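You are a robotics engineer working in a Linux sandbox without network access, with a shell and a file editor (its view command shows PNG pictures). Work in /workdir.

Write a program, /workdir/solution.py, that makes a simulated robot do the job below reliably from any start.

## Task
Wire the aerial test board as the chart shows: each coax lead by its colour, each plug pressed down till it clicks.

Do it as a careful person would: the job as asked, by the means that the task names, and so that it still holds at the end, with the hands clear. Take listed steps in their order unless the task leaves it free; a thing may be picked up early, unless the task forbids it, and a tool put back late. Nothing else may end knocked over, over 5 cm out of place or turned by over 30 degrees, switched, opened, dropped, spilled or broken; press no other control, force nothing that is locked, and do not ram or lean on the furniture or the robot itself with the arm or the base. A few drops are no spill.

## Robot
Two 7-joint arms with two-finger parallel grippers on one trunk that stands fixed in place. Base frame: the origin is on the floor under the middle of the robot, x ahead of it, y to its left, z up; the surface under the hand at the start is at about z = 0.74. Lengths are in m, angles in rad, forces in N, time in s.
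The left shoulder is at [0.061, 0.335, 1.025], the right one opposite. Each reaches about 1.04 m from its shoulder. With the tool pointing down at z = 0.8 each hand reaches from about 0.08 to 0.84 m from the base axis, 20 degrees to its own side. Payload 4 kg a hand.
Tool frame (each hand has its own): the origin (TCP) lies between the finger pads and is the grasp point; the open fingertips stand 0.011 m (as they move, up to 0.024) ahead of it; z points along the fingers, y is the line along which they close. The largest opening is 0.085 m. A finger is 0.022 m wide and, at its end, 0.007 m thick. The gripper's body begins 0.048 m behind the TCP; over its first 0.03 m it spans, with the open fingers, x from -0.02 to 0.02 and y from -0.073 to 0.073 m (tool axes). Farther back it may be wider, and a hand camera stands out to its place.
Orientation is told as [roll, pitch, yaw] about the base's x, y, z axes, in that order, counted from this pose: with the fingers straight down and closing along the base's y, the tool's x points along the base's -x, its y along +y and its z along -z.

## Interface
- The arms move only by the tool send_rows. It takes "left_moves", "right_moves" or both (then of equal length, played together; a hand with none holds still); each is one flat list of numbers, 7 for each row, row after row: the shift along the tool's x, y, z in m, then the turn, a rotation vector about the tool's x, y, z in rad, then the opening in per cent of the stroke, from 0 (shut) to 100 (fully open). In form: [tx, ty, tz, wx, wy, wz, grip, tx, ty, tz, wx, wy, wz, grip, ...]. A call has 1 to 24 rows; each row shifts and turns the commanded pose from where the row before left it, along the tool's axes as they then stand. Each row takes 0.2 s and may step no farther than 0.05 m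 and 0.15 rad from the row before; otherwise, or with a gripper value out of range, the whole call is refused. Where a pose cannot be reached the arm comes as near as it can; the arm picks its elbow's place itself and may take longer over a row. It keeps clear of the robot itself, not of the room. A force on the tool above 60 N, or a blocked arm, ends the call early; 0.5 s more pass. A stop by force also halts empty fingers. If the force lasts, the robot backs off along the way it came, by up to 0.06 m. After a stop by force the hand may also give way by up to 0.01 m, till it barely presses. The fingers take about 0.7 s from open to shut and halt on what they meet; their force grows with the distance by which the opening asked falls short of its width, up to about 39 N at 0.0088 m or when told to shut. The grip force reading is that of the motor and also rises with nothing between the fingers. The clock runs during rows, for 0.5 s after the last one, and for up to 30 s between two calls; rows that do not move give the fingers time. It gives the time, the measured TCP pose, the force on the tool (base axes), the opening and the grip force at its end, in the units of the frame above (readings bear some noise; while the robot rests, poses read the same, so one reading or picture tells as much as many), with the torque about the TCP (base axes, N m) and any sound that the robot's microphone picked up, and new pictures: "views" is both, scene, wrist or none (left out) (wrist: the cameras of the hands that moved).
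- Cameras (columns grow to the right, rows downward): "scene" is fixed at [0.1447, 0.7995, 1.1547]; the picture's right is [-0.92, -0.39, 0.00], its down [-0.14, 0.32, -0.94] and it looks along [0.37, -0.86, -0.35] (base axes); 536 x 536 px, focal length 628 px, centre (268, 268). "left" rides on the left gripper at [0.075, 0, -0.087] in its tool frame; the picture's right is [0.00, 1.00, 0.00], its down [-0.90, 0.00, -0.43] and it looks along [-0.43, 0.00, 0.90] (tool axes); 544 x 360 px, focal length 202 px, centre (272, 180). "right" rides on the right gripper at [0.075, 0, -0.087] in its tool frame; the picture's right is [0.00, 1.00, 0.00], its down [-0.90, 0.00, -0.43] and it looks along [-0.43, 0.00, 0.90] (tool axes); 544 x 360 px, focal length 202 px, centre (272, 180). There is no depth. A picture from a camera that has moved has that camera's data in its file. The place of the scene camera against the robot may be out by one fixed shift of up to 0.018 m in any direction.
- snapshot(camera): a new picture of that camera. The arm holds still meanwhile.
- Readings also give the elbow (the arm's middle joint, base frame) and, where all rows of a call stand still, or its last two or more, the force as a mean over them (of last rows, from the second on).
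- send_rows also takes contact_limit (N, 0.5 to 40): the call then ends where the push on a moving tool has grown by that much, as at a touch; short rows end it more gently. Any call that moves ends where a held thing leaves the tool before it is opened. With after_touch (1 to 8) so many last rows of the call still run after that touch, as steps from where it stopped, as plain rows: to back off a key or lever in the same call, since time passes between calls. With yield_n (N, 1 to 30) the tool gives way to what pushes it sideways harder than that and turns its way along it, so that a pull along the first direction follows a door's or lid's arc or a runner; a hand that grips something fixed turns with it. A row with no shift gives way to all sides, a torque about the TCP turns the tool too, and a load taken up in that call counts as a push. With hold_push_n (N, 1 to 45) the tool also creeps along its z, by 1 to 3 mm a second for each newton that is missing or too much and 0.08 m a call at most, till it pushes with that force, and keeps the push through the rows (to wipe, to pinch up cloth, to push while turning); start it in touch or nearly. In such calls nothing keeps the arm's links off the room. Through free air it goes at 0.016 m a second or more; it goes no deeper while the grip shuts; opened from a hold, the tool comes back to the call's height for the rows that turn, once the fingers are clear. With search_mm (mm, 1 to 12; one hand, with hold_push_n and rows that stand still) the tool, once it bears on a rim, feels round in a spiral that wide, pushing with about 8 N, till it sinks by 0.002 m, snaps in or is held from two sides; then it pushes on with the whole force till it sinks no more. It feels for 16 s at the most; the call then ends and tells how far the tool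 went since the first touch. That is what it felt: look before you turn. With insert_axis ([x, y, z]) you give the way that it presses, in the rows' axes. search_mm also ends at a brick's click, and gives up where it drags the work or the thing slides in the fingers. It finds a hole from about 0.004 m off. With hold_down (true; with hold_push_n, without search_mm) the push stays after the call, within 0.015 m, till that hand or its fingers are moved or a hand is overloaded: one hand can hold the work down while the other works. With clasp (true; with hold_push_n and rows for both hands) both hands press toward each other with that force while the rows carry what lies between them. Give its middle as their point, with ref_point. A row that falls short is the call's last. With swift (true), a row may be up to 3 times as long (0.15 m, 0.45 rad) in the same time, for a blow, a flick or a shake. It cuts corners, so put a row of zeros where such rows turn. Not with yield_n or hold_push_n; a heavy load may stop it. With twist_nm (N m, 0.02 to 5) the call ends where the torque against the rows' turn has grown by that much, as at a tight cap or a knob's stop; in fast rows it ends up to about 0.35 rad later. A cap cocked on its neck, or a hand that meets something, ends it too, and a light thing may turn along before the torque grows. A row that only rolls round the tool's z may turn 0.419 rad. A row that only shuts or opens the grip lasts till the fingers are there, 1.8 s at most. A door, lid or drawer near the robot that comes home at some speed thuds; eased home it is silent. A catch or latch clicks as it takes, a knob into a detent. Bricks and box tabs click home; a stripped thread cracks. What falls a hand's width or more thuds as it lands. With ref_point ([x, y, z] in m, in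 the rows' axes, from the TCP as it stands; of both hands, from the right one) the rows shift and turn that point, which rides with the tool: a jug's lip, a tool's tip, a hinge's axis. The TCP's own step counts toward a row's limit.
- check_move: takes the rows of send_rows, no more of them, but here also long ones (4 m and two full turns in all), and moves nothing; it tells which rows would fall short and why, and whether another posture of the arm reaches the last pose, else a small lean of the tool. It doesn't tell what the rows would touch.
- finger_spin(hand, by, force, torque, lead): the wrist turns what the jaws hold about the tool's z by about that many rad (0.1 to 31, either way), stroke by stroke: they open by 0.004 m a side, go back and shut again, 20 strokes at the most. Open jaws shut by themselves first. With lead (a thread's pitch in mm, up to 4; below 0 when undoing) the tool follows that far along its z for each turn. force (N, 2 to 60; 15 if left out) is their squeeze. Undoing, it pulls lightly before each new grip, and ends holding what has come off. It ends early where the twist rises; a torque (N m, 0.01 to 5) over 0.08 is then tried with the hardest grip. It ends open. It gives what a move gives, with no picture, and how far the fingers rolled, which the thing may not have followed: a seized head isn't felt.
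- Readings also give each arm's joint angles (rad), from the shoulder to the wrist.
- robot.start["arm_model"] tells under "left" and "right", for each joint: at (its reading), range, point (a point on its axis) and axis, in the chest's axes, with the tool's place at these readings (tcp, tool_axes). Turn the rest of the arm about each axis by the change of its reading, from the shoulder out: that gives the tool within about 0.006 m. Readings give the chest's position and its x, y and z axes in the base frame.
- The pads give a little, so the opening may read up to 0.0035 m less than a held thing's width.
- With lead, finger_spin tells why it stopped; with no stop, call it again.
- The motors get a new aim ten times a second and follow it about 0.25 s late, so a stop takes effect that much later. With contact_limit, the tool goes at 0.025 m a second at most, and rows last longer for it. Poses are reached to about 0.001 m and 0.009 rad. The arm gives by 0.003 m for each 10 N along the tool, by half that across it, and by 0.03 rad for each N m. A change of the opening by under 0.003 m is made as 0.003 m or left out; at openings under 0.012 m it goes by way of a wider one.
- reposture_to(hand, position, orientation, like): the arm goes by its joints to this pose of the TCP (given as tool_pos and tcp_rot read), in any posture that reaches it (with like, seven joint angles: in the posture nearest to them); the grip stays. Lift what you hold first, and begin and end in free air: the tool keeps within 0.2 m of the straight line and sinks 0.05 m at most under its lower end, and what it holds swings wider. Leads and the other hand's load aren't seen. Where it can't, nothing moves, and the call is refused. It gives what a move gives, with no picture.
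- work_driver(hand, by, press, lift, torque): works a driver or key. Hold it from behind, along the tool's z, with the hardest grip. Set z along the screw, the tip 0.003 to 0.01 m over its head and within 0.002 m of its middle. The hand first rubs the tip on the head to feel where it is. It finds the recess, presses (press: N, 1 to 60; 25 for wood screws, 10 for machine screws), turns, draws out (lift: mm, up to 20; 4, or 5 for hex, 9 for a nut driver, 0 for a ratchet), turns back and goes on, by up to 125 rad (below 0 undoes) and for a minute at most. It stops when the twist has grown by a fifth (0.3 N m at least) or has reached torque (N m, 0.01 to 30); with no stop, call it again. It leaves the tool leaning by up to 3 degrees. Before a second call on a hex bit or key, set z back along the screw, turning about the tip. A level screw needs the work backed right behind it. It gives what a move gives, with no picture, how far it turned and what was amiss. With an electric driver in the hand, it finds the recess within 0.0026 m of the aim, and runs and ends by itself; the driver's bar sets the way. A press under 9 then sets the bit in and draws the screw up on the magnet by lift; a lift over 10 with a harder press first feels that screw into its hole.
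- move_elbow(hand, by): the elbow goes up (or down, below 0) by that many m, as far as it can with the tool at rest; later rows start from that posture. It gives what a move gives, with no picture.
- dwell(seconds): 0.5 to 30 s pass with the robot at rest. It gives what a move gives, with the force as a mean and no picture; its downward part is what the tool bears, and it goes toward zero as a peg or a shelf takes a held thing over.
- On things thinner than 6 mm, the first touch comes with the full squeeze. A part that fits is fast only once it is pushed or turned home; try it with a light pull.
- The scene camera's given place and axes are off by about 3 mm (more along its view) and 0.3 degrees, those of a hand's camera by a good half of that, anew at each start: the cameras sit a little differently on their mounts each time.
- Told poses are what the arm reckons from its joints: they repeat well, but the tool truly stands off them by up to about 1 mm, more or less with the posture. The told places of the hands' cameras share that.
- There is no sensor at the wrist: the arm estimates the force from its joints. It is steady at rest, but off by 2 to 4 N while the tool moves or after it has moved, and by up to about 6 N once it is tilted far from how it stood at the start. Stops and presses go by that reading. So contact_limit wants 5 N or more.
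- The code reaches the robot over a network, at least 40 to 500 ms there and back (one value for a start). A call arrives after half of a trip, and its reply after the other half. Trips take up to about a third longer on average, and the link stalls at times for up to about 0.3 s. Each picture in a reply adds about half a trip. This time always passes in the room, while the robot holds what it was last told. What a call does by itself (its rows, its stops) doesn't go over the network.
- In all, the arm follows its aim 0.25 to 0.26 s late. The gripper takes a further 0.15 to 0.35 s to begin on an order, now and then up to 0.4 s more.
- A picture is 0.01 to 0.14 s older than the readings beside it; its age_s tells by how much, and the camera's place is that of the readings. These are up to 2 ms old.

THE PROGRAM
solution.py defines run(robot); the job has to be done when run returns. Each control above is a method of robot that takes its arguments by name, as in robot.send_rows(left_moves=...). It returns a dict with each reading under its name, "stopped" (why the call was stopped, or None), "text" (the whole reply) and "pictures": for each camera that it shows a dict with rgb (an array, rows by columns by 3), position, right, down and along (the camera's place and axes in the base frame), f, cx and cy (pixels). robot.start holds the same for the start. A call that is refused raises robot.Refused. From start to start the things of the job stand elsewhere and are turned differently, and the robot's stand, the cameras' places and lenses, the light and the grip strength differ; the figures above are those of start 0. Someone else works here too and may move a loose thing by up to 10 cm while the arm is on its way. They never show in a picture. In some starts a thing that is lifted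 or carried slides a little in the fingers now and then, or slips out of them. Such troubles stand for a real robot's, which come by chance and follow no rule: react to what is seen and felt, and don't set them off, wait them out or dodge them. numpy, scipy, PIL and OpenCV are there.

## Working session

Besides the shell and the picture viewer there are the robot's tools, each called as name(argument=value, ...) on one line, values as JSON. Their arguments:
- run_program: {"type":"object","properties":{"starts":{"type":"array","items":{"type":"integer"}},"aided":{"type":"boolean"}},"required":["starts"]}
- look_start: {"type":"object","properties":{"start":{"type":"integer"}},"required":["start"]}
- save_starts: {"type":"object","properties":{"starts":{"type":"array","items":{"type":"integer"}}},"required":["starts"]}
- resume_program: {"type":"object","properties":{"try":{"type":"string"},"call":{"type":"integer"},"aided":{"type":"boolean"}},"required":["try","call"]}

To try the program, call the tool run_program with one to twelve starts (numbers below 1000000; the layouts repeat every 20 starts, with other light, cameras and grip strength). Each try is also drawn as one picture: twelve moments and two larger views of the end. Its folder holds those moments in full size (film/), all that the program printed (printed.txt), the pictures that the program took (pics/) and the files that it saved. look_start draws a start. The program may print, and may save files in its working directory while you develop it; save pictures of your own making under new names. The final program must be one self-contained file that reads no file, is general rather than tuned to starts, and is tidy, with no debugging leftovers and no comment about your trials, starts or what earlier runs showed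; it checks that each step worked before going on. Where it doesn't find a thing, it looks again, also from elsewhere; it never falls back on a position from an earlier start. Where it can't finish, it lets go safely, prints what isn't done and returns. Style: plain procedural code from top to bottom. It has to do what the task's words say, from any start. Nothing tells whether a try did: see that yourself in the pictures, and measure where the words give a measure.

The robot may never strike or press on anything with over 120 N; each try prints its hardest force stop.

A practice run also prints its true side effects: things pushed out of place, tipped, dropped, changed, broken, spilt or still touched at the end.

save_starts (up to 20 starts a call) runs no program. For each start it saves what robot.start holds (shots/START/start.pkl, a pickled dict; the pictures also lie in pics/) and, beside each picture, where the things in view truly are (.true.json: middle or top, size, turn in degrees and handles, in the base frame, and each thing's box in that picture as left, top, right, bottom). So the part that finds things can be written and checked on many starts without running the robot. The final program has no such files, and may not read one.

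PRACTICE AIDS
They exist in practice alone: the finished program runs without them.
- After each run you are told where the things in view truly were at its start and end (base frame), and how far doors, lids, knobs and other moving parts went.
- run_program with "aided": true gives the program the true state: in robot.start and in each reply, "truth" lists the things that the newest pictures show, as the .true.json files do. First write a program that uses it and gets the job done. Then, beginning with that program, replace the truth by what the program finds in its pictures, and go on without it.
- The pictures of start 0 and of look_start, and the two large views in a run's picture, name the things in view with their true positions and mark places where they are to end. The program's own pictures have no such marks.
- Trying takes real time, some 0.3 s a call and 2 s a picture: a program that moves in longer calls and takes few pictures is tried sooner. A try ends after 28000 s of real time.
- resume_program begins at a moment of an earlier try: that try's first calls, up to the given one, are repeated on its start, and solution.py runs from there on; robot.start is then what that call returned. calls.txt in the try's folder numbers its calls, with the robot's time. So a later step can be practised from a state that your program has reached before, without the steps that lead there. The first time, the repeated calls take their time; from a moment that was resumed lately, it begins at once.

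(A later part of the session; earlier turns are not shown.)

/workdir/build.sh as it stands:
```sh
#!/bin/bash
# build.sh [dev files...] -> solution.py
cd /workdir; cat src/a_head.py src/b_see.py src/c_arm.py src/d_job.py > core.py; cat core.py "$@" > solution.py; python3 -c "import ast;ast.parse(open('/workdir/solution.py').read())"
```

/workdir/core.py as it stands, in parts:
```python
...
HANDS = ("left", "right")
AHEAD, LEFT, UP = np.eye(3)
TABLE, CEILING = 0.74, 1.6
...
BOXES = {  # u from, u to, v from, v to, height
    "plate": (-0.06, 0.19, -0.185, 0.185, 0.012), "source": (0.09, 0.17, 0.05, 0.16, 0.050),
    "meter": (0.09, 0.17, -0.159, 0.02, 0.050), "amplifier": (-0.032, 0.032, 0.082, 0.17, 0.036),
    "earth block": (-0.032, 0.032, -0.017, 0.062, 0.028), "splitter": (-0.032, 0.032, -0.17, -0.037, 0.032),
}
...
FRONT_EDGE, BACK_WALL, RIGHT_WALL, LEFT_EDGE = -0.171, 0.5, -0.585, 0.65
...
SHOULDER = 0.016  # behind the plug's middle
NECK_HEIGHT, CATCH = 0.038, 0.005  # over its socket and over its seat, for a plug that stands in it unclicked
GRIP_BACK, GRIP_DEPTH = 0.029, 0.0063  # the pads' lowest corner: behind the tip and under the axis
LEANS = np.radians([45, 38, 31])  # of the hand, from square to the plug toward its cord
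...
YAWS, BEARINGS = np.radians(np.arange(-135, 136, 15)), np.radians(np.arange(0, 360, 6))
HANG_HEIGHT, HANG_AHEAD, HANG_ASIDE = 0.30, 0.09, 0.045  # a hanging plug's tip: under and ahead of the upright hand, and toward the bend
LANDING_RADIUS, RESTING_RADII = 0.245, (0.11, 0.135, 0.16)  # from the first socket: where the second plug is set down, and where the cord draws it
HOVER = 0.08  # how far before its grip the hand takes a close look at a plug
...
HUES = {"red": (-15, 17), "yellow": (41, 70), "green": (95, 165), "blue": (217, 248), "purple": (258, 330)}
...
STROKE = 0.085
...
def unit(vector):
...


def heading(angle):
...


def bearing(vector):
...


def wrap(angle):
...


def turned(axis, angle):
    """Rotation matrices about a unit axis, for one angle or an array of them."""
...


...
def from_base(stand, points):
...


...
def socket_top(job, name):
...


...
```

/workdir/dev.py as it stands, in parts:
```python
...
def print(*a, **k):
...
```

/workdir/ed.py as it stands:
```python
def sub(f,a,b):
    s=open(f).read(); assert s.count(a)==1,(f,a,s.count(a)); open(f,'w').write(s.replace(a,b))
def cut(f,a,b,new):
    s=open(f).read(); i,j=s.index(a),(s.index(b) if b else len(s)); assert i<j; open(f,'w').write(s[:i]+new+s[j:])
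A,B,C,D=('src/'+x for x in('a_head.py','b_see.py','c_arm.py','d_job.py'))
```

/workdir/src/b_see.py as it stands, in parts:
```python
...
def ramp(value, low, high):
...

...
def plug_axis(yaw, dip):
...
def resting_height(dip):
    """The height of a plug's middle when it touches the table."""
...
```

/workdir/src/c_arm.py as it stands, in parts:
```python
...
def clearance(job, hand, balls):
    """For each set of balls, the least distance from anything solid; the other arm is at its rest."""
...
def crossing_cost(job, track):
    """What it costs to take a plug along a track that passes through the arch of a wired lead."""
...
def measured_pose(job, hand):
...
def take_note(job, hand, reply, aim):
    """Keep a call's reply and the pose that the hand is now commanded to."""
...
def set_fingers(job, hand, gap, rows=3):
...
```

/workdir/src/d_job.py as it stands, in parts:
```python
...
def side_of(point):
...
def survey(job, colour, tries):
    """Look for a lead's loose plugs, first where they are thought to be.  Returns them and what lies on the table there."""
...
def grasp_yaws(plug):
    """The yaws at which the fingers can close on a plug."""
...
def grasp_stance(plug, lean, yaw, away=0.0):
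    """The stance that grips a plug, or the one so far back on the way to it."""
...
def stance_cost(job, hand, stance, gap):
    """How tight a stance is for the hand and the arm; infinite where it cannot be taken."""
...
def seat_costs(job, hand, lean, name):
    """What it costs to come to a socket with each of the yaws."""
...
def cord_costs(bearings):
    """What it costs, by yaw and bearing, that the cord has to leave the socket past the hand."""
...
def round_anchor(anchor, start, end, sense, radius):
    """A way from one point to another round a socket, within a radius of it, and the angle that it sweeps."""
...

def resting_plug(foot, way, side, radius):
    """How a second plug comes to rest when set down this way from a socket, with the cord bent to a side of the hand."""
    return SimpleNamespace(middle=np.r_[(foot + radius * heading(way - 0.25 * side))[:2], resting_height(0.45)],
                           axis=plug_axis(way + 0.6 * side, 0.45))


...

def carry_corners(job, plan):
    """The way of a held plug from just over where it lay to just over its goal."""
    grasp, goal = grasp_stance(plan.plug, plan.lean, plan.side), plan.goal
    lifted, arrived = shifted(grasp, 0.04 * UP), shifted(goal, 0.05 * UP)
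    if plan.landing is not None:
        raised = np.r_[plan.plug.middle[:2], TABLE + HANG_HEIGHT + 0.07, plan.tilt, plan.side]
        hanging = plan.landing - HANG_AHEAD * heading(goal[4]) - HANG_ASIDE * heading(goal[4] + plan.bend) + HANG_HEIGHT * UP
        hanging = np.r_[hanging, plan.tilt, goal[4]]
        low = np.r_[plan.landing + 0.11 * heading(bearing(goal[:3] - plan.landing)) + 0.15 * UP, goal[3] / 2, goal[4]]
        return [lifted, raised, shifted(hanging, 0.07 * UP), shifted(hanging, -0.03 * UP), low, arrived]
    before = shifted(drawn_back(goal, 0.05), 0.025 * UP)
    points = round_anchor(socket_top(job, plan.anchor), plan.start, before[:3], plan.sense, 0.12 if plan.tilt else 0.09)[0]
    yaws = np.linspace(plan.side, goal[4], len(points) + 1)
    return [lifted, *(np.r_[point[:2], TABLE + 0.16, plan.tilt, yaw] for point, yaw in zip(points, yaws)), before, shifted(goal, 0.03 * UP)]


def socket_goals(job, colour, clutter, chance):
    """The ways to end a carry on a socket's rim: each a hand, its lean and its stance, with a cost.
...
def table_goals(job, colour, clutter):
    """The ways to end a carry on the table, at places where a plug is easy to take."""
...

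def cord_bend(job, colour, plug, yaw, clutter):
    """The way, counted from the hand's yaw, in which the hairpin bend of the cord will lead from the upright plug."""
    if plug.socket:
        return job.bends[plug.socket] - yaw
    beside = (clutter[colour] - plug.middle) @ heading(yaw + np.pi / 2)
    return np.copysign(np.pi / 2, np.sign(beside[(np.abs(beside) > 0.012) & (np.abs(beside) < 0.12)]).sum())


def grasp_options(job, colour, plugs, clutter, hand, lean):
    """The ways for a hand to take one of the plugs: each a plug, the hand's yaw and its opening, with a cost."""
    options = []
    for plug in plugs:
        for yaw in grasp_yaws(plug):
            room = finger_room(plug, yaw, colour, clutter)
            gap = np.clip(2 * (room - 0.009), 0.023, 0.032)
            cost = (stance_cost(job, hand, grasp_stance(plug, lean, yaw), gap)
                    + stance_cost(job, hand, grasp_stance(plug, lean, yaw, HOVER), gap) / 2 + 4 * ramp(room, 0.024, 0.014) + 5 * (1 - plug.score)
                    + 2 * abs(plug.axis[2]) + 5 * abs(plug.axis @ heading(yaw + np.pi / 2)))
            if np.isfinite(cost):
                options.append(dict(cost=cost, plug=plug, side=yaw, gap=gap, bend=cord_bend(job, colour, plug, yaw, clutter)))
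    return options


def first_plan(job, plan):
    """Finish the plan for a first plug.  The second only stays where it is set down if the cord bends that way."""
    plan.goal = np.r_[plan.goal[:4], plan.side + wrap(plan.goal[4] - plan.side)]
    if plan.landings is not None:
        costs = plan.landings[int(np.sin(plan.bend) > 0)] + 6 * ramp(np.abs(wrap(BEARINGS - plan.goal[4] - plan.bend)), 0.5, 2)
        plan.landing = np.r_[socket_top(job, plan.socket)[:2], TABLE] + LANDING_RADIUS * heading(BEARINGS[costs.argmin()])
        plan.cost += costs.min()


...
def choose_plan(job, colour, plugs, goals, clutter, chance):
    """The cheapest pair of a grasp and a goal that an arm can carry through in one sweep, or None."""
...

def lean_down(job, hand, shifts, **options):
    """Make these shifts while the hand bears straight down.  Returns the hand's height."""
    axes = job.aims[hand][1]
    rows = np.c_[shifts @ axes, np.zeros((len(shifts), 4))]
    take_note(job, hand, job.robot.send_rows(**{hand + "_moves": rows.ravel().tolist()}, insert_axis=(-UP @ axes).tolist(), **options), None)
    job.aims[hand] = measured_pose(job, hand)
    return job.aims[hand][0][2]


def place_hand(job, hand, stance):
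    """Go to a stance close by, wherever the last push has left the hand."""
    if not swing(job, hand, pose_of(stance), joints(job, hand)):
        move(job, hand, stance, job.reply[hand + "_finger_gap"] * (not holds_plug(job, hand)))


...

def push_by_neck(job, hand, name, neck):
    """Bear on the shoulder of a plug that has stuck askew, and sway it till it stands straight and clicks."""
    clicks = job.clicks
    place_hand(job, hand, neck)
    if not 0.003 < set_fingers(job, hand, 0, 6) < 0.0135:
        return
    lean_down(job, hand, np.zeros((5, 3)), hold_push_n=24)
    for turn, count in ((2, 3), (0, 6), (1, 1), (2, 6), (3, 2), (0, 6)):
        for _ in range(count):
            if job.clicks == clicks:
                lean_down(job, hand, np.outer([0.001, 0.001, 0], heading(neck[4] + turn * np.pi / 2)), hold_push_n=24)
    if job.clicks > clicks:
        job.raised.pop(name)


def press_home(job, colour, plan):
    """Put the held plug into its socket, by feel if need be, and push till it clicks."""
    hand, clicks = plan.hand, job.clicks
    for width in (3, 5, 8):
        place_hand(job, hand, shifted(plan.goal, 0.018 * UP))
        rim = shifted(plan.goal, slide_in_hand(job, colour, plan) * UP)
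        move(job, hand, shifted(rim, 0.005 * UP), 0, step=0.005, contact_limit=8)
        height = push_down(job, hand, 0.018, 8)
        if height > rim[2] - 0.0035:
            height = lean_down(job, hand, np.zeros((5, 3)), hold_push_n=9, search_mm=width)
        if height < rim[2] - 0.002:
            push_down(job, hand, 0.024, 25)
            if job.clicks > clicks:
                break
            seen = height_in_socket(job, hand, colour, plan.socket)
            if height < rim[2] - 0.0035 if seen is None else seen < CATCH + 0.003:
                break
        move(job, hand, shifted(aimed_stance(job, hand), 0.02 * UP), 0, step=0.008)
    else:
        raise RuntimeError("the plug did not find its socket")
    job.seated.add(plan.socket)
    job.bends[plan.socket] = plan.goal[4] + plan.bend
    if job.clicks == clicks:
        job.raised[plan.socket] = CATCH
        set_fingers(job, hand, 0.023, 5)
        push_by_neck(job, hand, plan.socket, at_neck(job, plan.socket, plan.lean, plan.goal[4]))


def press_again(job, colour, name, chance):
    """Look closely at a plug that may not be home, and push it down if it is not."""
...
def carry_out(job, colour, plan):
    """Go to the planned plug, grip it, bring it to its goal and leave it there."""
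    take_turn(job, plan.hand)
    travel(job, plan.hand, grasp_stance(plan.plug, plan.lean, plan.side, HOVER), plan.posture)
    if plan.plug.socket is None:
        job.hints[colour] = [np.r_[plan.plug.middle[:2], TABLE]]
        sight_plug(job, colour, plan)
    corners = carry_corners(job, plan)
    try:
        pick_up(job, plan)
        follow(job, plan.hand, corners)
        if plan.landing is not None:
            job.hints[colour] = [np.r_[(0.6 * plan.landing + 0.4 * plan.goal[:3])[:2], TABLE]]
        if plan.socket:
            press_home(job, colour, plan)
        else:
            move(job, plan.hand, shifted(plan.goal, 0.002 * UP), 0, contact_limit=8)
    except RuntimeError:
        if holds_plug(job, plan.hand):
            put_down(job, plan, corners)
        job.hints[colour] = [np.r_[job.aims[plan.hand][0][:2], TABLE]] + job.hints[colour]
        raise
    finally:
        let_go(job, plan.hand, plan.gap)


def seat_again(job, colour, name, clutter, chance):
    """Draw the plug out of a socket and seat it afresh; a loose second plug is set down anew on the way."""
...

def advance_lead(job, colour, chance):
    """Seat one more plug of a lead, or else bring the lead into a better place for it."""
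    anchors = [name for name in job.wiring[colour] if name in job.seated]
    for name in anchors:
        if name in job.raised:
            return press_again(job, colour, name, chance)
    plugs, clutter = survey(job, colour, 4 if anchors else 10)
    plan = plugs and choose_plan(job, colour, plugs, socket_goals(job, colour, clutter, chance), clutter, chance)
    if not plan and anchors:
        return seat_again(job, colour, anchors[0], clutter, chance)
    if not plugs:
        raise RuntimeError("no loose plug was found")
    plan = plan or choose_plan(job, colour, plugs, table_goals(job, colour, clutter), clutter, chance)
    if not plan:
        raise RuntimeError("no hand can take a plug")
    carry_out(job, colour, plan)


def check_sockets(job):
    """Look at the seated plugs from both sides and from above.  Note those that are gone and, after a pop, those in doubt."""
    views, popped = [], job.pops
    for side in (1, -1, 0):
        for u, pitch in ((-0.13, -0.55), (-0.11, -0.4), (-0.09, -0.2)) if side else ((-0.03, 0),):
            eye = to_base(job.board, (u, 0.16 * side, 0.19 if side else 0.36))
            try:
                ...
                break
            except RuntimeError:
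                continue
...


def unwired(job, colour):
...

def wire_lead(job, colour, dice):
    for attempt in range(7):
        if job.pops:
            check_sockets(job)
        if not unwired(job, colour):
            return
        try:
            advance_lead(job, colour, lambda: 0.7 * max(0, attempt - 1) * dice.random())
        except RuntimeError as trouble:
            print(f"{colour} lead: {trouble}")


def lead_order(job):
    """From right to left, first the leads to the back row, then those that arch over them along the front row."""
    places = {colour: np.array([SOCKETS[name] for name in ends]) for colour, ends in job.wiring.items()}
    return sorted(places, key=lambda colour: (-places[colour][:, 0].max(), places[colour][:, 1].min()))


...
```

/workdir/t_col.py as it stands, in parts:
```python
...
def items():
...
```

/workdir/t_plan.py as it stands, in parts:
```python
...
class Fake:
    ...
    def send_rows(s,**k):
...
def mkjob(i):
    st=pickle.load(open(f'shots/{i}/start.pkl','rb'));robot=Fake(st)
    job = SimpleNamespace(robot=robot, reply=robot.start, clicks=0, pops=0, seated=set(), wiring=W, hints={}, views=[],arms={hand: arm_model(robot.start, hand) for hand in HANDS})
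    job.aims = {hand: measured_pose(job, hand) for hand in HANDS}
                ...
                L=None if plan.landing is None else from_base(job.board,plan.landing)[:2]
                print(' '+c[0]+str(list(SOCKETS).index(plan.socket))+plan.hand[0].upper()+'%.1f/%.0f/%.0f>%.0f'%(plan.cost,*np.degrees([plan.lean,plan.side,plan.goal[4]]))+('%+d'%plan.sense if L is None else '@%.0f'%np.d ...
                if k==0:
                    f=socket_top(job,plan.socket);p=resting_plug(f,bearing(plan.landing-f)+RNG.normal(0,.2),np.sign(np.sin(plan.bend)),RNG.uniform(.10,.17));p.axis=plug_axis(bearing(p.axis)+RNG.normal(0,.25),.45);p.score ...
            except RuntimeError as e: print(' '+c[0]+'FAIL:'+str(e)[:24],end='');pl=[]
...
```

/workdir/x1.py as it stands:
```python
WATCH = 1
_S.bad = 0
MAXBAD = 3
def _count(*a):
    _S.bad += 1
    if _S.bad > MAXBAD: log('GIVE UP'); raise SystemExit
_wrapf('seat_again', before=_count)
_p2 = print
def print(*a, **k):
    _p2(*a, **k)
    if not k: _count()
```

```bash
cd /workdir && python3 - <<'EOF'
from ed import *
sub(A,"LANDING_RADIUS, RESTING_RADII = 0.245, (0.11, 0.135, 0.16)","LANDING_RADIUS, RESTING_RADII = 0.245, (0.105, 0.135, 0.17)")
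sub(A,"NECK_HEIGHT, CATCH = 0.038, 0.005  # over its socket and over its seat, for a plug that stands in it unclicked\n",
"""NECK_HEIGHT, CATCH = 0.037, 0.005  # over its socket and over its seat, for a plug that stands in it unclicked
NECK_GAP = 0.007  # the opening at which the fingers bear on the shoulder and leave the cord free
SWAYS = ((-0.006, 0), (0.005, 0), (0.004, 0.002), (-0.006, 0.002), (-0.005, -0.002), (0.005, -0.002))  # ahead of the hand and to its left
""")
cut(D,'def resting_plug','def carry_corners','''def resting_plug(foot, way, side, radius, twist):
    """How a second plug comes to rest when set down this way from a socket, with the cord bent to a side of the hand."""
    return SimpleNamespace(middle=np.r_[(foot + radius * heading(way - 0.15 * side))[:2], resting_height(0.35)],
                           axis=plug_axis(way + twist * side, 0.35))


def landing_costs(job, colour, first, second, clutter):
    """What it costs to set the second plug down and to fetch it, by the side of the cord's bend and the bearing from the first socket."""
    foot, target = np.r_[socket_top(job, first)[:2], TABLE], socket_top(job, second)
    others = np.vstack([points for other, points in clutter.items() if other != colour] + [(9, 9, 0)])
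    thick = np.vstack([others[others[:, 2] > 0.01], (9, 9, 0)])
    later = SimpleNamespace(**{**vars(job), "seated": job.seated | {first}})
    seats = {(hand, lean): seat_costs(later, hand, lean, second) + cord_costs(bearing(foot - target)) for hand in HANDS for lean in LEANS}
    costs = np.full((2, len(BEARINGS)), np.inf)
    for index, way in enumerate(BEARINGS):
        place = foot + np.outer(np.linspace(RESTING_RADII[1], LANDING_RADIUS, 12), heading(way))
        u, v, _ = from_base(job.board, place).T
        edge = min((u - FRONT_EDGE).min(), (LEFT_EDGE - v).min())
        plate = np.maximum(BOXES["plate"][0] - u, np.abs(v) - BOXES["plate"][3]).min()
        if edge < 0.025 or plate < -0.01 or clearance(job, "left", np.c_[place + 0.05 * UP, np.zeros(len(place))][3:]) < 0.049:
            continue
        tracks = [np.linspace(foot, place[0], 12)[3:]] + [round_anchor(foot, place[0], target, sense, 1)[0] for sense in (1, -1)]
        crossings = [crossing_cost(job, np.linspace(track[:-1], track[1:], 8).reshape(-1, 3)) for track in tracks]
        cost = (2 * ramp(edge, 0.08, 0.025) + 4 * ramp(plate, 0.05, -0.01) + ramp(cdist(place[:, :2], others[:, :2]).min(), 0.04, 0)
                + crossings[0] / 3 + min(crossings[1:]))
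        for row, side in zip(costs, (-1, 1)):
            fetches = []
            for radius, twist in zip(RESTING_RADII, (0.75, 0.95, 0.5)):
                plug = resting_plug(foot, way, side, radius, twist)
                yaw = grasp_yaws(plug)[0]
                fetches.append(4 * ramp(cdist([plug.middle[:2]], thick[:, :2]).min(), 0.045, 0.015) + min(
                    stance_cost(later, hand, grasp_stance(plug, lean, yaw), 0.03) + (seat + 0.5 * np.abs(wrap(YAWS - yaw))).min()
                    + 5 * (hand != side_of(plug.middle)) for (hand, lean), seat in seats.items()))
            row[index] = cost + np.clip(fetches, 0, 20).mean()
    return costs


''')
sub(D,'''        costs = plan.landings[int(np.sin(plan.bend) > 0)] + 6 * ramp(np.abs(wrap(BEARINGS - plan.goal[4] - plan.bend)), 0.5, 2)
''','''        side = np.copysign(1, np.sin(plan.bend))
        costs = plan.landings[int(side > 0)] + 10 * ramp(np.abs(wrap(BEARINGS - plan.goal[4] - plan.bend + 0.45 * side)), 0.15, 1.6)
''')
sub(D,'''def cord_bend(job, colour, plug, yaw, clutter):''','''def cord_bend(job, colour, plug, plugs, yaw, clutter):''')
sub(D,'''    beside = (clutter[colour] - plug.middle) @ heading(yaw + np.pi / 2)
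    return np.copysign(np.pi / 2, np.sign(beside[(np.abs(beside) > 0.012) & (np.abs(beside) < 0.12)]).sum())
''','''    points = np.array([other.middle for other in plugs]) if len(plugs) > 1 else clutter[colour]
    along, beside = (points - plug.middle) @ heading(yaw), (points - plug.middle) @ heading(yaw + np.pi / 2)
    return np.copysign(np.pi / 2, np.sign(beside[(np.abs(beside) > 0.012) & (np.hypot(along - 0.04, beside) < 0.14)]).sum())
''')
sub(D,"bend=cord_bend(job, colour, plug, yaw, clutter)","bend=cord_bend(job, colour, plug, plugs, yaw, clutter)")
sub(D,"+ 4 * ramp(room, 0.024, 0.014) + 5 * (1 - plug.score)","+ 4 * ramp(room, 0.024, 0.014) + 4 * ramp(room, 0.014, 0.01) + 5 * (1 - plug.score)")
cut(D,'def lean_down','def place_hand','''def lean_down(job, hand, shifts, gap, **options):
    """Make these shifts while the hand bears straight down.  Returns the hand's height."""
    axes = job.aims[hand][1]
    rows = [[*(shift @ axes), 0, 0, 0, 100 * gap / STROKE] for shift in shifts]
    take_note(job, hand, job.robot.send_rows(**{hand + "_moves": np.ravel(rows).tolist()}, insert_axis=(-UP @ axes).tolist(), **options), None)
    job.aims[hand] = measured_pose(job, hand)
    return job.aims[hand][0][2]


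''')
cut(D,'def push_by_neck','def press_home','''def push_by_neck(job, hand, name, neck):
    """Bear on the shoulder of a plug that has stuck askew, and sway it till it stands straight and clicks."""
    clicks = job.clicks
    place_hand(job, hand, neck)
    if set_fingers(job, hand, NECK_GAP, 6) > NECK_GAP + 0.005:
        return
    height = lean_down(job, hand, np.zeros((5, 3)), NECK_GAP, hold_push_n=23)
    for sway in SWAYS:
        for _ in range(8):
            way = neck[:3] + turned(UP, neck[4]) @ np.r_[sway, 0] - job.aims[hand][0]
            way[2] = 0
            if (job.clicks > clicks or height < neck[2] - 0.013 or np.linalg.norm(way) < 0.001
                    or job.reply[hand + "_ft_force"] @ unit(way) < -9):
                break
            height = lean_down(job, hand, np.outer([0.001, 0.001, 0], unit(way)), NECK_GAP, hold_push_n=23)
    if job.clicks > clicks:
        job.raised.pop(name)


''')
sub(D,"np.zeros((5, 3)), hold_push_n=9, search_mm=width)","np.zeros((5, 3)), 0, hold_push_n=9, search_mm=width)")
s=open('t_plan.py').read()
s=s.replace("RNG.uniform(.10,.17))","RNG.uniform(.10,.17),0.7)").replace("hints={}, views=[],","hints={c:[] for c in W},").replace("+('%+d'%plan.sense if L is None else '@%.0f'%np.degrees(bearing(plan.landing-socket_top(job,plan.socket))))","+('%+d'%plan.sense if L is None else '@%.0f%s'%(np.degrees(bearing(plan.landing-socket_top(job,plan.socket))),'+-'[plan.bend<0]))").replace("'+-'[plan.bend<0]","'+-'[int(plan.bend<0)]")
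open('t_plan.py','w').write(s)
EOF
./build.sh; (python3 t_plan.py 0 1 2 3 4 5 6 7 8 9 > a.txt &  python3 t_plan.py 10 11 12 13 14 15 16 17 18 19 > b.txt; wait); cat a.txt b.txt
```

```text
 0 [ 0.471 -0.086] p6R2.8/38/25>-45@-114- p9R3.1/45/35>-60-1 b5R5.2/38/-3>-45@-108- b8R3.9/38/23>-60-1 y7L1.9/45/6>15@78+ y2L4.1/38/-63>15+1 r1L7.7/31/-24>15@84+ r4L9.6/38/-45>0+1 g0L3.1/31/33>15@84+ g3L3.4/38/-71>-0+1 T321
 1 [ 0.417 -0.035] p6R3.1/45/20>-105@-42+ p9R6.7/45/-179>-60+1 b5R5.2/38/-5>-45@-108- b8R4.1/45/23>-60-1 y7L1.5/45/1>15@72+ y2L2.6/45/-57>15+1 r1L7.5/45/13>30@102+ r4L6.4/38/-71>-0+1 g0L5.2/38/-34>15@84+ g3L5.0/38/-58>-0+1 T338
 2 [ 0.42  -0.035] p6R2.5/45/-14>-105@-36+ pFAIL:relay None b5R5.4/38/16>-45@-108- b8R3.4/45/65>-60-1 y7L4.4/38/2>45@132+ y2L9.0/45/-11>15+1 r1L3.4/45/10>15@90+ r4L3.4/38/-58>0+1 g0L5.5/38/-1>15@84+ g3L3.4/38/-58>-0+1 T278
 3 [ 0.417 -0.035] p6R2.4/45/-19>-105@-42+ p9R5.0/45/172>135+1 b5R10.8/45/-16>-105@-72+ b8L4.1/45/160>-60-1 y7L1.8/45/9>15@72+ y2L3.7/38/-84>15+1 r1L6.5/38/-4>30@102+ r4L3.0/38/-15>-0+1 g0L4.2/38/25>15@84+ g3L3.5/38/-61>0+1 T335
 4 [ 0.371 -0.135] p6R4.1/45/-11>-105@-42+ p9R4.5/38/165>120+1 b5R8.5/45/29>-75@-108- b8R4.2/45/13>-60-1 y7L1.5/38/-18>30@102+ y2R4.7/45/-59>-45+1 r1L5.8/45/8>15@84+ r4L3.5/45/-57>-0+1 g0R3.4/38/28>-15@60+t g3L4.0/38/-86>0+1 T321
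 5 [0.469 0.014] p6R3.4/38/13>-15@-66- p9R7.3/45/63>120+1 b5R5.6/45/30>-45@-108- b8L3.2/45/42>-60-1 y7L1.3/45/3>15@84+ y2L2.6/45/-71>15+1 r1L5.3/45/4>15@84+ r4L3.2/38/-55>-0+1 g0L6.0/45/3>15@84+ g3L3.5/38/-49>-0+1 T298
 6 [0.367 0.065] p6R1.6/38/-14>-45@-108- p9R2.6/45/41>135+1 b5R6.0/38/-3>-45@-108- b8R4.3/45/-3>-60-1 y7L2.2/45/20>30@96+ y2L2.7/45/-66>45+1 rFAIL:unseen rFAIL:unseen g0L12.8/45/-37>-135@126- gFAIL:relay None T227
 7 [ 0.521 -0.035] p6R2.7/38/-33>-60@-120- p9R3.1/45/36>-60-1 b5R5.7/38/-1>-45@-108- b8R6.3/31/15>-60-1 yFAIL:relay ('left', np.float6 yFAIL:unseen r1L6.7/31/35>15@84+ r4L6.1/38/-46>0+1 g0L3.8/31/-35>15@84+ g3L3.2/38/-42>-0+1 T225
 8 [0.37  0.014] p6R8.0/45/-16>-105@-42+ p9L2.2/45/168>225+1 b5R5.3/45/-5>-45@-108- b8R3.7/38/47>-60-1 y7L1.3/45/16>30@102+ y2R2.0/45/-56>-45+1 r1L8.5/45/-8>30@84+ r4R3.7/45/-63>-15+1 g0L11.9/38/10>-135@126- g3R8.4/45/-120>-0+1 T339
 9 [ 0.371 -0.035] p6R2.3/45/-2>-105@-42+ p9R4.0/38/180>135+1 b5R4.9/45/-34>-45@-108- b8R3.0/45/25>-60-1 y7L1.7/45/-29>30@102+ y2R2.3/45/-61>-45+1 r1L6.8/45/-7>15@84+ r4L5.0/38/-71>-0+1 g0L9.8/45/29>-135@126- g3L3.5/45/-78>0+1 T333
 10 [ 0.469 -0.085] p6R2.3/38/-18>-45@-102- p9R2.7/45/47>120+1 b5R6.3/31/14>-45@-108- b8R3.9/38/23>-60-1 y7L4.5/38/-8>30@90+ y2L5.9/45/-51>-0+1 r1L4.9/45/23>30@102+ r4L3.0/38/-27>0+1 g0L3.8/31/-22>15@84+ g3L6.4/38/-71>0+1 T297
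 11 [0.421 0.063] p6R2.2/45/-27>-105@-42+ p9L5.0/45/-179>-120+1 b5R6.0/38/0>-45@-108- b8L4.2/45/23>-60-1 y7L5.8/38/-12>30@84+ y2L6.3/45/-45>30+1 r1L5.9/45/9>30@102+ r4L3.8/38/-71>0+1 g0L11.2/38/11>-75@42+ g3L6.2/38/-100>15+1 T353
 12 [ 0.521 -0.085] p6R4.4/45/-29>-75@-36+ pFAIL:relay None b5R5.5/45/22>-45@-108- b8R3.4/45/65>-60-1 y7L4.4/38/-1>30@90+ y2L8.2/38/-53>15+1 r1L5.5/45/19>30@102+ r4L3.1/38/-46>0+1 g0L4.5/31/-11>0@72+ g3L3.5/38/-70>0+1 T280
 13 [ 0.421 -0.036] p6R1.5/38/-35>-45@-102- p9R2.8/45/32>135+1 b5R6.1/31/-14>-45@-108- b8R3.2/45/43>-60-1 y7L1.4/45/-8>15@84+ y2L2.7/45/-72>15+1 r1L3.6/45/9>15@84+ r4L3.2/38/-33>-0+1 g0L9.0/38/-7>-135@126- g3L3.6/45/-99>0+1 T310
 14 [0.471 0.015] p6R2.0/38/25>-45@-108- p9R7.5/45/18>120+1 b5R5.5/38/-13>-45@-108- b8L4.1/38/13>-60-1 y7L2.8/45/27>15@72+ y2L2.9/38/-89>15+1 r1L8.8/31/-22>15@84+ r4L10.1/38/-57>-0+1 g0L7.2/45/-6>15@84+ g3L8.3/38/-62>0+1 T336
 15 [ 0.37  -0.035] p6R2.7/45/-6>-105@-42+ p9L2.3/45/167>240+1 b5R5.3/45/-28>-45@-108- b8R3.2/45/42>-60-1 y7L3.8/45/-12>0@54+ y2R2.6/45/-101>-45+1 r1L5.7/45/6>30@102+ r4L3.3/45/-37>-15+1 g0L9.6/38/1>-135@126- g3L3.9/45/-87>-0+1 T344
 16 [0.37  0.015] p6R7.3/38/8>-30@-60- p9L2.7/45/89>240+1 b5R5.3/45/-3>-45@-108- b8R4.1/45/-3>-60-1 y7L1.6/38/-8>30@102+ y2L2.6/45/-60>30+1 r1L14.5/45/19>75@102+ r4R11.5/45/-22>-15+1 g0L11.8/38/3>-135@126- g3R3.8/45/-78>0+1 T359
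 17 [ 0.42  -0.084] p6R3.7/38/0>-60@-120- p9R2.9/45/3>-60-1 b5R5.4/38/18>-45@-108- b8R5.9/38/42>-60-1 y7L1.6/45/25>15@72+ y2L2.6/38/-54>15+1 r1L7.9/45/28>15@84+ r4L11.4/38/-66>-0+1 g0R3.8/31/-26>0@72+t g3L7.2/38/-53>-0+1 T314
 18 [ 0.37  -0.084] p6R2.6/45/-9>-105@-36+ p9R2.9/38/166>135+1 b5R6.2/38/-13>-60@-108- b8R4.8/38/25>-60-1 y7L1.7/45/-29>15@84+ y2R2.4/45/-82>-45+1 r1L5.9/45/-9>15@84+ r4L3.6/45/-54>-15+1 g0R4.7/38/-30>0@72+t g3L3.9/45/-75>0+1 T329
 19 [0.417 0.014] p6R2.8/38/-3>-30@-96- p9R3.0/45/21>120+1 b5R5.6/38/36>-45@-108- bFAIL:relay None y7L1.4/38/12>30@102+ y2L2.3/38/-22>30+1 r1L8.2/45/5>15@84+ r4L7.4/38/-53>-0+1 g0L9.4/38/-16>-135@126- g3R8.1/38/-106>-0+1 T294
```

```bash
cd /workdir && python3 - <<'EOF'
from ed import *
sub(D,'''                    + 5 * (hand != side_of(plug.middle)) for''','''                    + 5 * (hand != side_of(plug.middle)) + 2 * ramp(abs(yaw), 1.7, 2.6) for''')
sub(D,'''                + crossings[0] / 3 + min(crossings[1:]))
''','''                + crossings[0] / 3 + min(crossings[1:]) + sum(3 * ramp(np.linalg.norm(place[-1] - tried), 0.15, 0.03) for tried in job.landed[colour]))
''')
sub(D,'''            job.hints[colour] = [np.r_[(0.6 * plan.landing + 0.4 * plan.goal[:3])[:2], TABLE]]
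''','''            job.landed[colour].append(plan.landing)
            job.hints[colour] = [np.r_[(0.6 * plan.landing + 0.4 * plan.goal[:3])[:2], TABLE]]
''')
sub(D,"hints={},","hints={}, landed={colour: [] for colour in HUES},")
cut(D,'def advance_lead','def check_sockets','''def advance_lead(job, colour, stuck, chance):
    """Seat one more plug of a lead.  If there is no way to, or if that has failed again and again, lay the lead anew."""
    anchors = [name for name in job.wiring[colour] if name in job.seated]
    for name in anchors:
        if name in job.raised:
            return press_again(job, colour, name, chance)
    plugs, clutter = survey(job, colour, 4 if anchors else 10)
    plan = plugs and not stuck and choose_plan(job, colour, plugs, socket_goals(job, colour, clutter, chance), clutter, chance)
    if not plan and anchors:
        return seat_again(job, colour, anchors[0], clutter, chance)
    if not plugs:
        raise RuntimeError("no loose plug was found")
    plan = plan or choose_plan(job, colour, plugs, table_goals(job, colour, clutter), clutter, chance)
    if not plan:
        raise RuntimeError("no hand can take a plug")
    carry_out(job, colour, plan)


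''')
cut(D,'def wire_lead','def lead_order','''def wire_lead(job, colour, dice):
    failures = 0
    for attempt in range(9):
        if job.pops:
            check_sockets(job)
        if not unwired(job, colour):
            return
        try:
            advance_lead(job, colour, failures % 3 == 2, lambda: 0.7 * max(0, attempt - 1) * dice.random())
            failures = 0
        except RuntimeError as trouble:
            print(f"{colour} lead: {trouble}")
            failures += 1


''')
s=open('t_plan.py').read().replace("hints={c:[] for c in W},","hints={c:[] for c in W},landed={c:[] for c in W},");open('t_plan.py','w').write(s)
s=open('x1.py').read().replace("MAXBAD = 3","MAXBAD = 5");open('x1.py','w').write(s)
EOF
./build.sh dev.py x1.py; python3 t_plan.py 2 12
```

```text
 2 [ 0.42  -0.035] p6R3.1/38/-14>-45@-114- p9R2.8/45/35>135+1 b5R5.4/38/16>-45@-108- b8R3.9/38/23>-60-1 y7L4.4/38/2>45@132+ y2L7.1/45/-9>15+1 r1L3.4/45/10>15@90+ r4L3.2/38/-39>0+1 g0L5.5/38/-1>15@84+ g3L3.7/38/-71>-0+1 T296
 12 [ 0.521 -0.085] p6R5.9/38/-29>-30@-66- p9R3.0/45/77>105+1 b5R5.5/45/22>-45@-108- b8R4.1/45/23>-60-1 y7L4.4/38/-1>30@90+ y2L5.5/38/-39>15+1 r1L5.5/45/19>30@102+ r4L5.7/38/-71>0+1 g0L4.5/31/-11>0@72+ g3L3.5/38/-70>0+1 T307
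```

run_program(starts=[2,6,8,9,13,16], aided=true)

```text
start 2: the program ran to its end; ended at 838 s after 386 calls; force stops 0; side effects: none; picture: runs/026_start2/film.png
truly, at the start (base frame, m): yellow coax lead middle [0.408, 0.193, 0.743]; yellow coax plug middle [0.308, 0.212, 0.747], turned -88.0 degrees; yellow coax plug middle [0.309, 0.168, 0.747], turned -88.0 degrees; green coax lead middle [0.609, 0.228, 0.743]; green coax plug middle [0.523, 0.264, 0.747], turned -91.0 degrees; green coax plug middle [0.523, 0.22, 0.747], turned -91.0 degrees; red coax lead middle [0.453, 0.438, 0.743]; red coax plug middle [0.351, 0.444, 0.747], turned -80.0 degrees; red coax plug middle [0.359, 0.4, 0.747], turned -80.0 degrees; blue coax lead middle [0.511, -0.38, 0.743]; blue coax plug middle [0.409, -0.385, 0.747], turned -74.0 degrees; blue coax plug middle [0.421, -0.428, 0.747], turned -74.0 degrees; purple coax lead middle [0.445, -0.296, 0.743]; purple coax plug middle [0.355, -0.251, 0.747], turned -104.0 degrees; purple coax plug middle [0.344, -0.293, 0.747], turned -104.0 degrees; wiring chart middle [0.765, 0.059, 0.873], turned -84.0 degrees
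truly, at the end (base frame, m): yellow coax lead middle [0.493, 0.023, 0.874]; yellow coax plug middle [0.421, 0.01, 0.79], turned -102.0 degrees; yellow coax plug middle [0.55, 0.095, 0.812], turned -78.0 degrees; green coax lead middle [0.437, 0.053, 0.858]; green coax plug middle [0.42, -0.036, 0.79], turned -118.0 degrees; green coax plug middle [0.42, 0.114, 0.798], turned -77.0 degrees; red coax lead middle [0.449, -0.013, 0.867]; red coax plug middle [0.42, -0.093, 0.794], turned -128.0 degrees; red coax plug middle [0.42, 0.068, 0.798], turned -76.0 degrees; blue coax lead middle [0.496, -0.109, 0.877]; blue coax plug middle [0.42, -0.139, 0.794], turned -133.0 degrees; blue coax plug middle [0.55, -0.043, 0.812], turned -156.0 degrees; purple coax lead middle [0.471, -0.112, 0.867]; purple coax plug middle [0.42, -0.185, 0.794], turned -136.0 degrees; purple coax plug middle [0.55, -0.093, 0.812], turned 68.0 degrees
done: all leads are wired as the chart shows, and every plug has clicked

start 6: the program ran to its end; ended at 809 s after 403 calls; force stops 0; side effects: none; picture: runs/026_start6/film.png
truly, at the start (base frame, m): yellow coax lead middle [0.352, 0.382, 0.75]; yellow coax plug middle [0.263, 0.35, 0.747], turned -70.0 degrees; yellow coax plug middle [0.278, 0.309, 0.747], turned -70.0 degrees; green coax lead middle [0.446, 0.291, 0.743]; green coax plug middle [0.373, 0.357, 0.747], turned -127.0 degrees; green coax plug middle [0.346, 0.322, 0.747], turned -127.0 degrees; red coax lead middle [0.36, 0.401, 0.743]; blue coax lead middle [0.483, -0.317, 0.743]; blue coax plug middle [0.386, -0.289, 0.747], turned -93.0 degrees; blue coax plug middle [0.38, -0.332, 0.747], turned -94.0 degrees; purple coax lead middle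 [0.568, -0.228, 0.743]; purple coax plug middle [0.475, -0.184, 0.747], turned -104.0 degrees; purple coax plug middle [0.468, -0.225, 0.747], turned -104.0 degrees; wiring chart middle [0.685, 0.183, 0.873], turned -82.0 degrees
truly, at the end (base frame, m): yellow coax lead middle [0.422, 0.137, 0.852]; yellow coax plug middle [0.37, 0.109, 0.79], turned -56.0 degrees; yellow coax plug middle [0.5, 0.193, 0.817], turned -60.0 degrees; green coax lead middle [0.378, 0.126, 0.871]; green coax plug middle [0.37, 0.214, 0.798], turned 137.0 degrees; green coax plug middle [0.37, 0.064, 0.79], turned -58.0 degrees; red coax lead middle [0.379, 0.092, 0.868]; red coax plug middle [0.371, 0.007, 0.794], turned -144.0 degrees; red coax plug middle [0.371, 0.168, 0.798], turned -15.0 degrees; blue coax lead middle [0.442, -0.006, 0.881]; blue coax plug middle [0.37, -0.039, 0.794], turned -133.0 degrees; blue coax plug middle [0.5, 0.057, 0.812], turned -161.0 degrees; purple coax lead middle [0.421, -0.014, 0.87]; purple coax plug middle [0.37, -0.085, 0.794], turned -134.0 degrees; purple coax plug middle [0.5, 0.007, 0.812], turned 77.0 degrees
done: all leads are wired as the chart shows, and every plug has clicked

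start 8: the program ran to its end; ended at 924 s after 423 calls; force stops 0; side effects: none; picture: runs/026_start8/film.png
truly, at the start (base frame, m): yellow coax lead middle [0.467, 0.393, 0.743]; yellow coax plug middle [0.366, 0.386, 0.747], turned -74.0 degrees; yellow coax plug middle [0.378, 0.344, 0.747], turned -74.0 degrees; green coax lead middle [0.348, 0.231, 0.743]; green coax plug middle [0.246, 0.237, 0.747], turned -80.0 degrees; green coax plug middle [0.253, 0.194, 0.747], turned -80.0 degrees; red coax lead middle [0.518, 0.466, 0.743]; red coax plug middle [0.423, 0.503, 0.747], turned -98.0 degrees; red coax plug middle [0.416, 0.459, 0.747], turned -98.0 degrees; blue coax lead middle [0.351, -0.277, 0.743]; blue coax plug middle [0.254, -0.247, 0.747], turned -95.0 degrees; blue coax plug middle [0.25, -0.291, 0.747], turned -95.0 degrees; purple coax lead middle [0.444, -0.289, 0.744]; purple coax plug middle [0.355, -0.241, 0.747], turned -104.0 degrees; purple coax plug middle [0.342, -0.285, 0.748], turned -106.0 degrees; wiring chart middle [0.743, 0.142, 0.873], turned -92.0 degrees
truly, at the end (base frame, m): yellow coax lead middle [0.424, 0.131, 0.865]; yellow coax plug middle [0.371, 0.059, 0.79], turned -94.0 degrees; yellow coax plug middle [0.501, 0.145, 0.812], turned -71.0 degrees; green coax lead middle [0.386, 0.078, 0.875]; green coax plug middle [0.37, 0.164, 0.798], turned 138.0 degrees; green coax plug middle [0.37, 0.014, 0.79], turned -49.0 degrees; red coax lead middle [0.369, 0.045, 0.874]; red coax plug middle [0.37, -0.043, 0.794], turned -132.0 degrees; red coax plug middle [0.371, 0.119, 0.798], turned -23.0 degrees; blue coax lead middle [0.439, -0.053, 0.883]; blue coax plug middle [0.37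, -0.089, 0.794], turned -140.0 degrees; blue coax plug middle [0.5, 0.007, 0.812], turned -153.0 degrees; purple coax lead middle [0.423, -0.068, 0.873]; purple coax plug middle [0.37, -0.135, 0.794], turned -134.0 degrees; purple coax plug middle [0.5, -0.043, 0.812], turned 77.0 degrees
done: all leads are wired as the chart shows, and every plug has clicked

start 9: the program ran to its end; ended at 729 s after 369 calls; force stops 0; side effects: none; picture: runs/026_start9/film.png
truly, at the start (base frame, m): yellow coax lead middle [0.34, 0.295, 0.745]; yellow coax plug middle [0.262, 0.359, 0.747], turned -118.0 degrees; yellow coax plug middle [0.245, 0.327, 0.747], turned -119.0 degrees; green coax lead middle [0.364, 0.239, 0.745]; green coax plug middle [0.269, 0.209, 0.747], turned -61.0 degrees; green coax plug middle [0.28, 0.183, 0.747], turned -66.0 degrees; red coax lead middle [0.413, 0.412, 0.743]; red coax plug middle [0.317, 0.447, 0.747], turned -97.0 degrees; red coax plug middle [0.311, 0.403, 0.747], turned -97.0 degrees; blue coax lead middle [0.336, -0.441, 0.743]; blue coax plug middle [0.266, -0.367, 0.747], turned -124.0 degrees; blue coax plug middle [0.241, -0.404, 0.747], turned -124.0 degrees; purple coax lead middle [0.474, -0.302, 0.743]; purple coax plug middle [0.376, -0.276, 0.747], turned -92.0 degrees; purple coax plug middle [0.374, -0.32, 0.747], turned -92.0 degrees; wiring chart middle [0.748, -0.083, 0.873], turned -83.0 degrees
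truly, at the end (base frame, m): yellow coax lead middle [0.444, 0.021, 0.872]; yellow coax plug middle [0.37, 0.01, 0.79], turned -92.0 degrees; yellow coax plug middle [0.5, 0.095, 0.812], turned -70.0 degrees; green coax lead middle [0.345, 0.049, 0.866]; green coax plug middle [0.37, -0.036, 0.79], turned -123.0 degrees; green coax plug middle [0.37, 0.114, 0.798], turned 7.0 degrees; red coax lead middle [0.398, -0.012, 0.86]; red coax plug middle [0.37, -0.093, 0.794], turned -121.0 degrees; red coax plug middle [0.37, 0.068, 0.798], turned -76.0 degrees; blue coax lead middle [0.446, -0.111, 0.872]; blue coax plug middle [0.37, -0.139, 0.794], turned -133.0 degrees; blue coax plug middle [0.5, -0.043, 0.812], turned -116.0 degrees; purple coax lead middle [0.448, -0.176, 0.853]; purple coax plug middle [0.5, -0.093, 0.812], turned 16.0 degrees; purple coax plug middle [0.37, -0.185, 0.794], turned 165.0 degrees
done: all leads are wired as the chart shows, and every plug has clicked

start 13: the program ran to its end; ended at 760 s after 361 calls; force stops 0; side effects: none; picture: runs/026_start13/film.png
truly, at the start (base frame, m): yellow coax lead middle [0.399, 0.247, 0.743]; yellow coax plug middle [0.304, 0.283, 0.747], turned -98.0 degrees; yellow coax plug middle [0.297, 0.24, 0.747], turned -98.0 degrees; green coax lead middle [0.371, 0.166, 0.744]; green coax plug middle [0.292, 0.152, 0.747], turned -97.0 degrees; green coax plug middle [0.287, 0.108, 0.747], turned -97.0 degrees; red coax lead middle [0.487, 0.288, 0.744]; red coax plug middle [0.385, 0.296, 0.747], turned -82.0 degrees; red coax plug middle [0.391, 0.252, 0.748], turned -81.0 degrees; blue coax lead middle [0.645, -0.402, 0.743]; blue coax plug middle [0.553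, -0.352, 0.747], turned -104.0 degrees; blue coax plug middle [0.541, -0.423, 0.747], turned -91.0 degrees; purple coax lead middle [0.52, -0.343, 0.743]; purple coax plug middle [0.451, -0.268, 0.747], turned -125.0 degrees; purple coax plug middle [0.426, -0.304, 0.747], turned -125.0 degrees; wiring chart middle [0.773, -0.084, 0.873], turned -81.0 degrees
truly, at the end (base frame, m): yellow coax lead middle [0.486, 0.052, 0.887]; yellow coax plug middle [0.421, 0.01, 0.79], turned -104.0 degrees; yellow coax plug middle [0.55, 0.095, 0.812], turned -85.0 degrees; green coax lead middle [0.371, 0.166, 0.744]; green coax plug middle [0.292, 0.152, 0.748], turned -97.0 degrees; green coax plug middle [0.287, 0.108, 0.748], turned -97.0 degrees; red coax lead middle [0.456, 0.237, 0.743]; red coax plug middle [0.38, 0.304, 0.747], turned -119.0 degrees; red coax plug middle [0.367, 0.281, 0.748], turned -129.0 degrees; blue coax lead middle [0.491, -0.106, 0.88]; blue coax plug middle [0.42, -0.139, 0.794], turned -134.0 degrees; blue coax plug middle [0.55, -0.042, 0.812], turned -146.0 degrees; purple coax lead middle [0.47, -0.11, 0.868]; purple coax plug middle [0.421, -0.185, 0.794], turned -93.0 degrees; purple coax plug middle [0.55, -0.093, 0.812], turned 97.0 degrees
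purple lead: the plug no longer lies where it was seen
red lead: the plug no longer lies where it was seen
red lead: the plug was not gripped cleanly
red lead: the plug was not gripped cleanly
red lead: the plug was not gripped cleanly

start 16: the program ran to its end; ended at 988 s after 511 calls; force stops 0; side effects: none; picture: runs/026_start16/film.png
truly, at the start (base frame, m): yellow coax lead middle [0.536, 0.345, 0.743]; yellow coax plug middle [0.44, 0.381, 0.747], turned -98.0 degrees; yellow coax plug middle [0.434, 0.337, 0.747], turned -98.0 degrees; green coax lead middle [0.367, 0.233, 0.743]; green coax plug middle [0.266, 0.251, 0.747], turned -87.0 degrees; green coax plug middle [0.268, 0.207, 0.747], turned -87.0 degrees; red coax lead middle [0.524, 0.521, 0.743]; red coax plug middle [0.423, 0.509, 0.747], turned -71.0 degrees; red coax plug middle [0.437, 0.468, 0.747], turned -71.0 degrees; blue coax lead middle [0.372, -0.278, 0.743]; blue coax plug middle [0.275, -0.245, 0.747], turned -93.0 degrees; blue coax plug middle [0.272, -0.289, 0.747], turned -93.0 degrees; purple coax lead middle [0.508, -0.211, 0.743]; purple coax plug middle [0.406, -0.204, 0.747], turned -82.0 degrees; purple coax plug middle [0.413, -0.248, 0.747], turned -82.0 degrees; wiring chart middle [0.685, -0.095, 0.873], turned -98.0 degrees
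truly, at the end (base frame, m): yellow coax lead middle [0.431, 0.077, 0.881]; yellow coax plug middle [0.369, 0.06, 0.791], turned 71.0 degrees; yellow coax plug middle [0.5, 0.145, 0.812], turned -90.0 degrees; green coax lead middle [0.392, 0.082, 0.849]; green coax plug middle [0.37, 0.163, 0.798], turned 138.0 degrees; green coax plug middle [0.37, 0.014, 0.79], turned -49.0 degrees; red coax lead middle [0.354, 0.031, 0.836]; red coax plug middle [0.37, -0.043, 0.794], turned -137.0 degrees; red coax plug middle [0.371, 0.118, 0.799], turned -16.0 degrees; blue coax lead middle [0.447, -0.061, 0.873]; blue coax plug middle [0.371, -0.089, 0.794], turned -129.0 degrees; blue coax plug middle [0.5, 0.007, 0.812], turned -137.0 degrees; purple coax lead middle [0.445, -0.109, 0.872]; purple coax plug middle [0.37, -0.135, 0.794], turned -148.0 degrees; purple coax plug middle [0.5, -0.043, 0.812], turned -126.0 degrees
done: all leads are wired as the chart shows, and every plug has clicked
```

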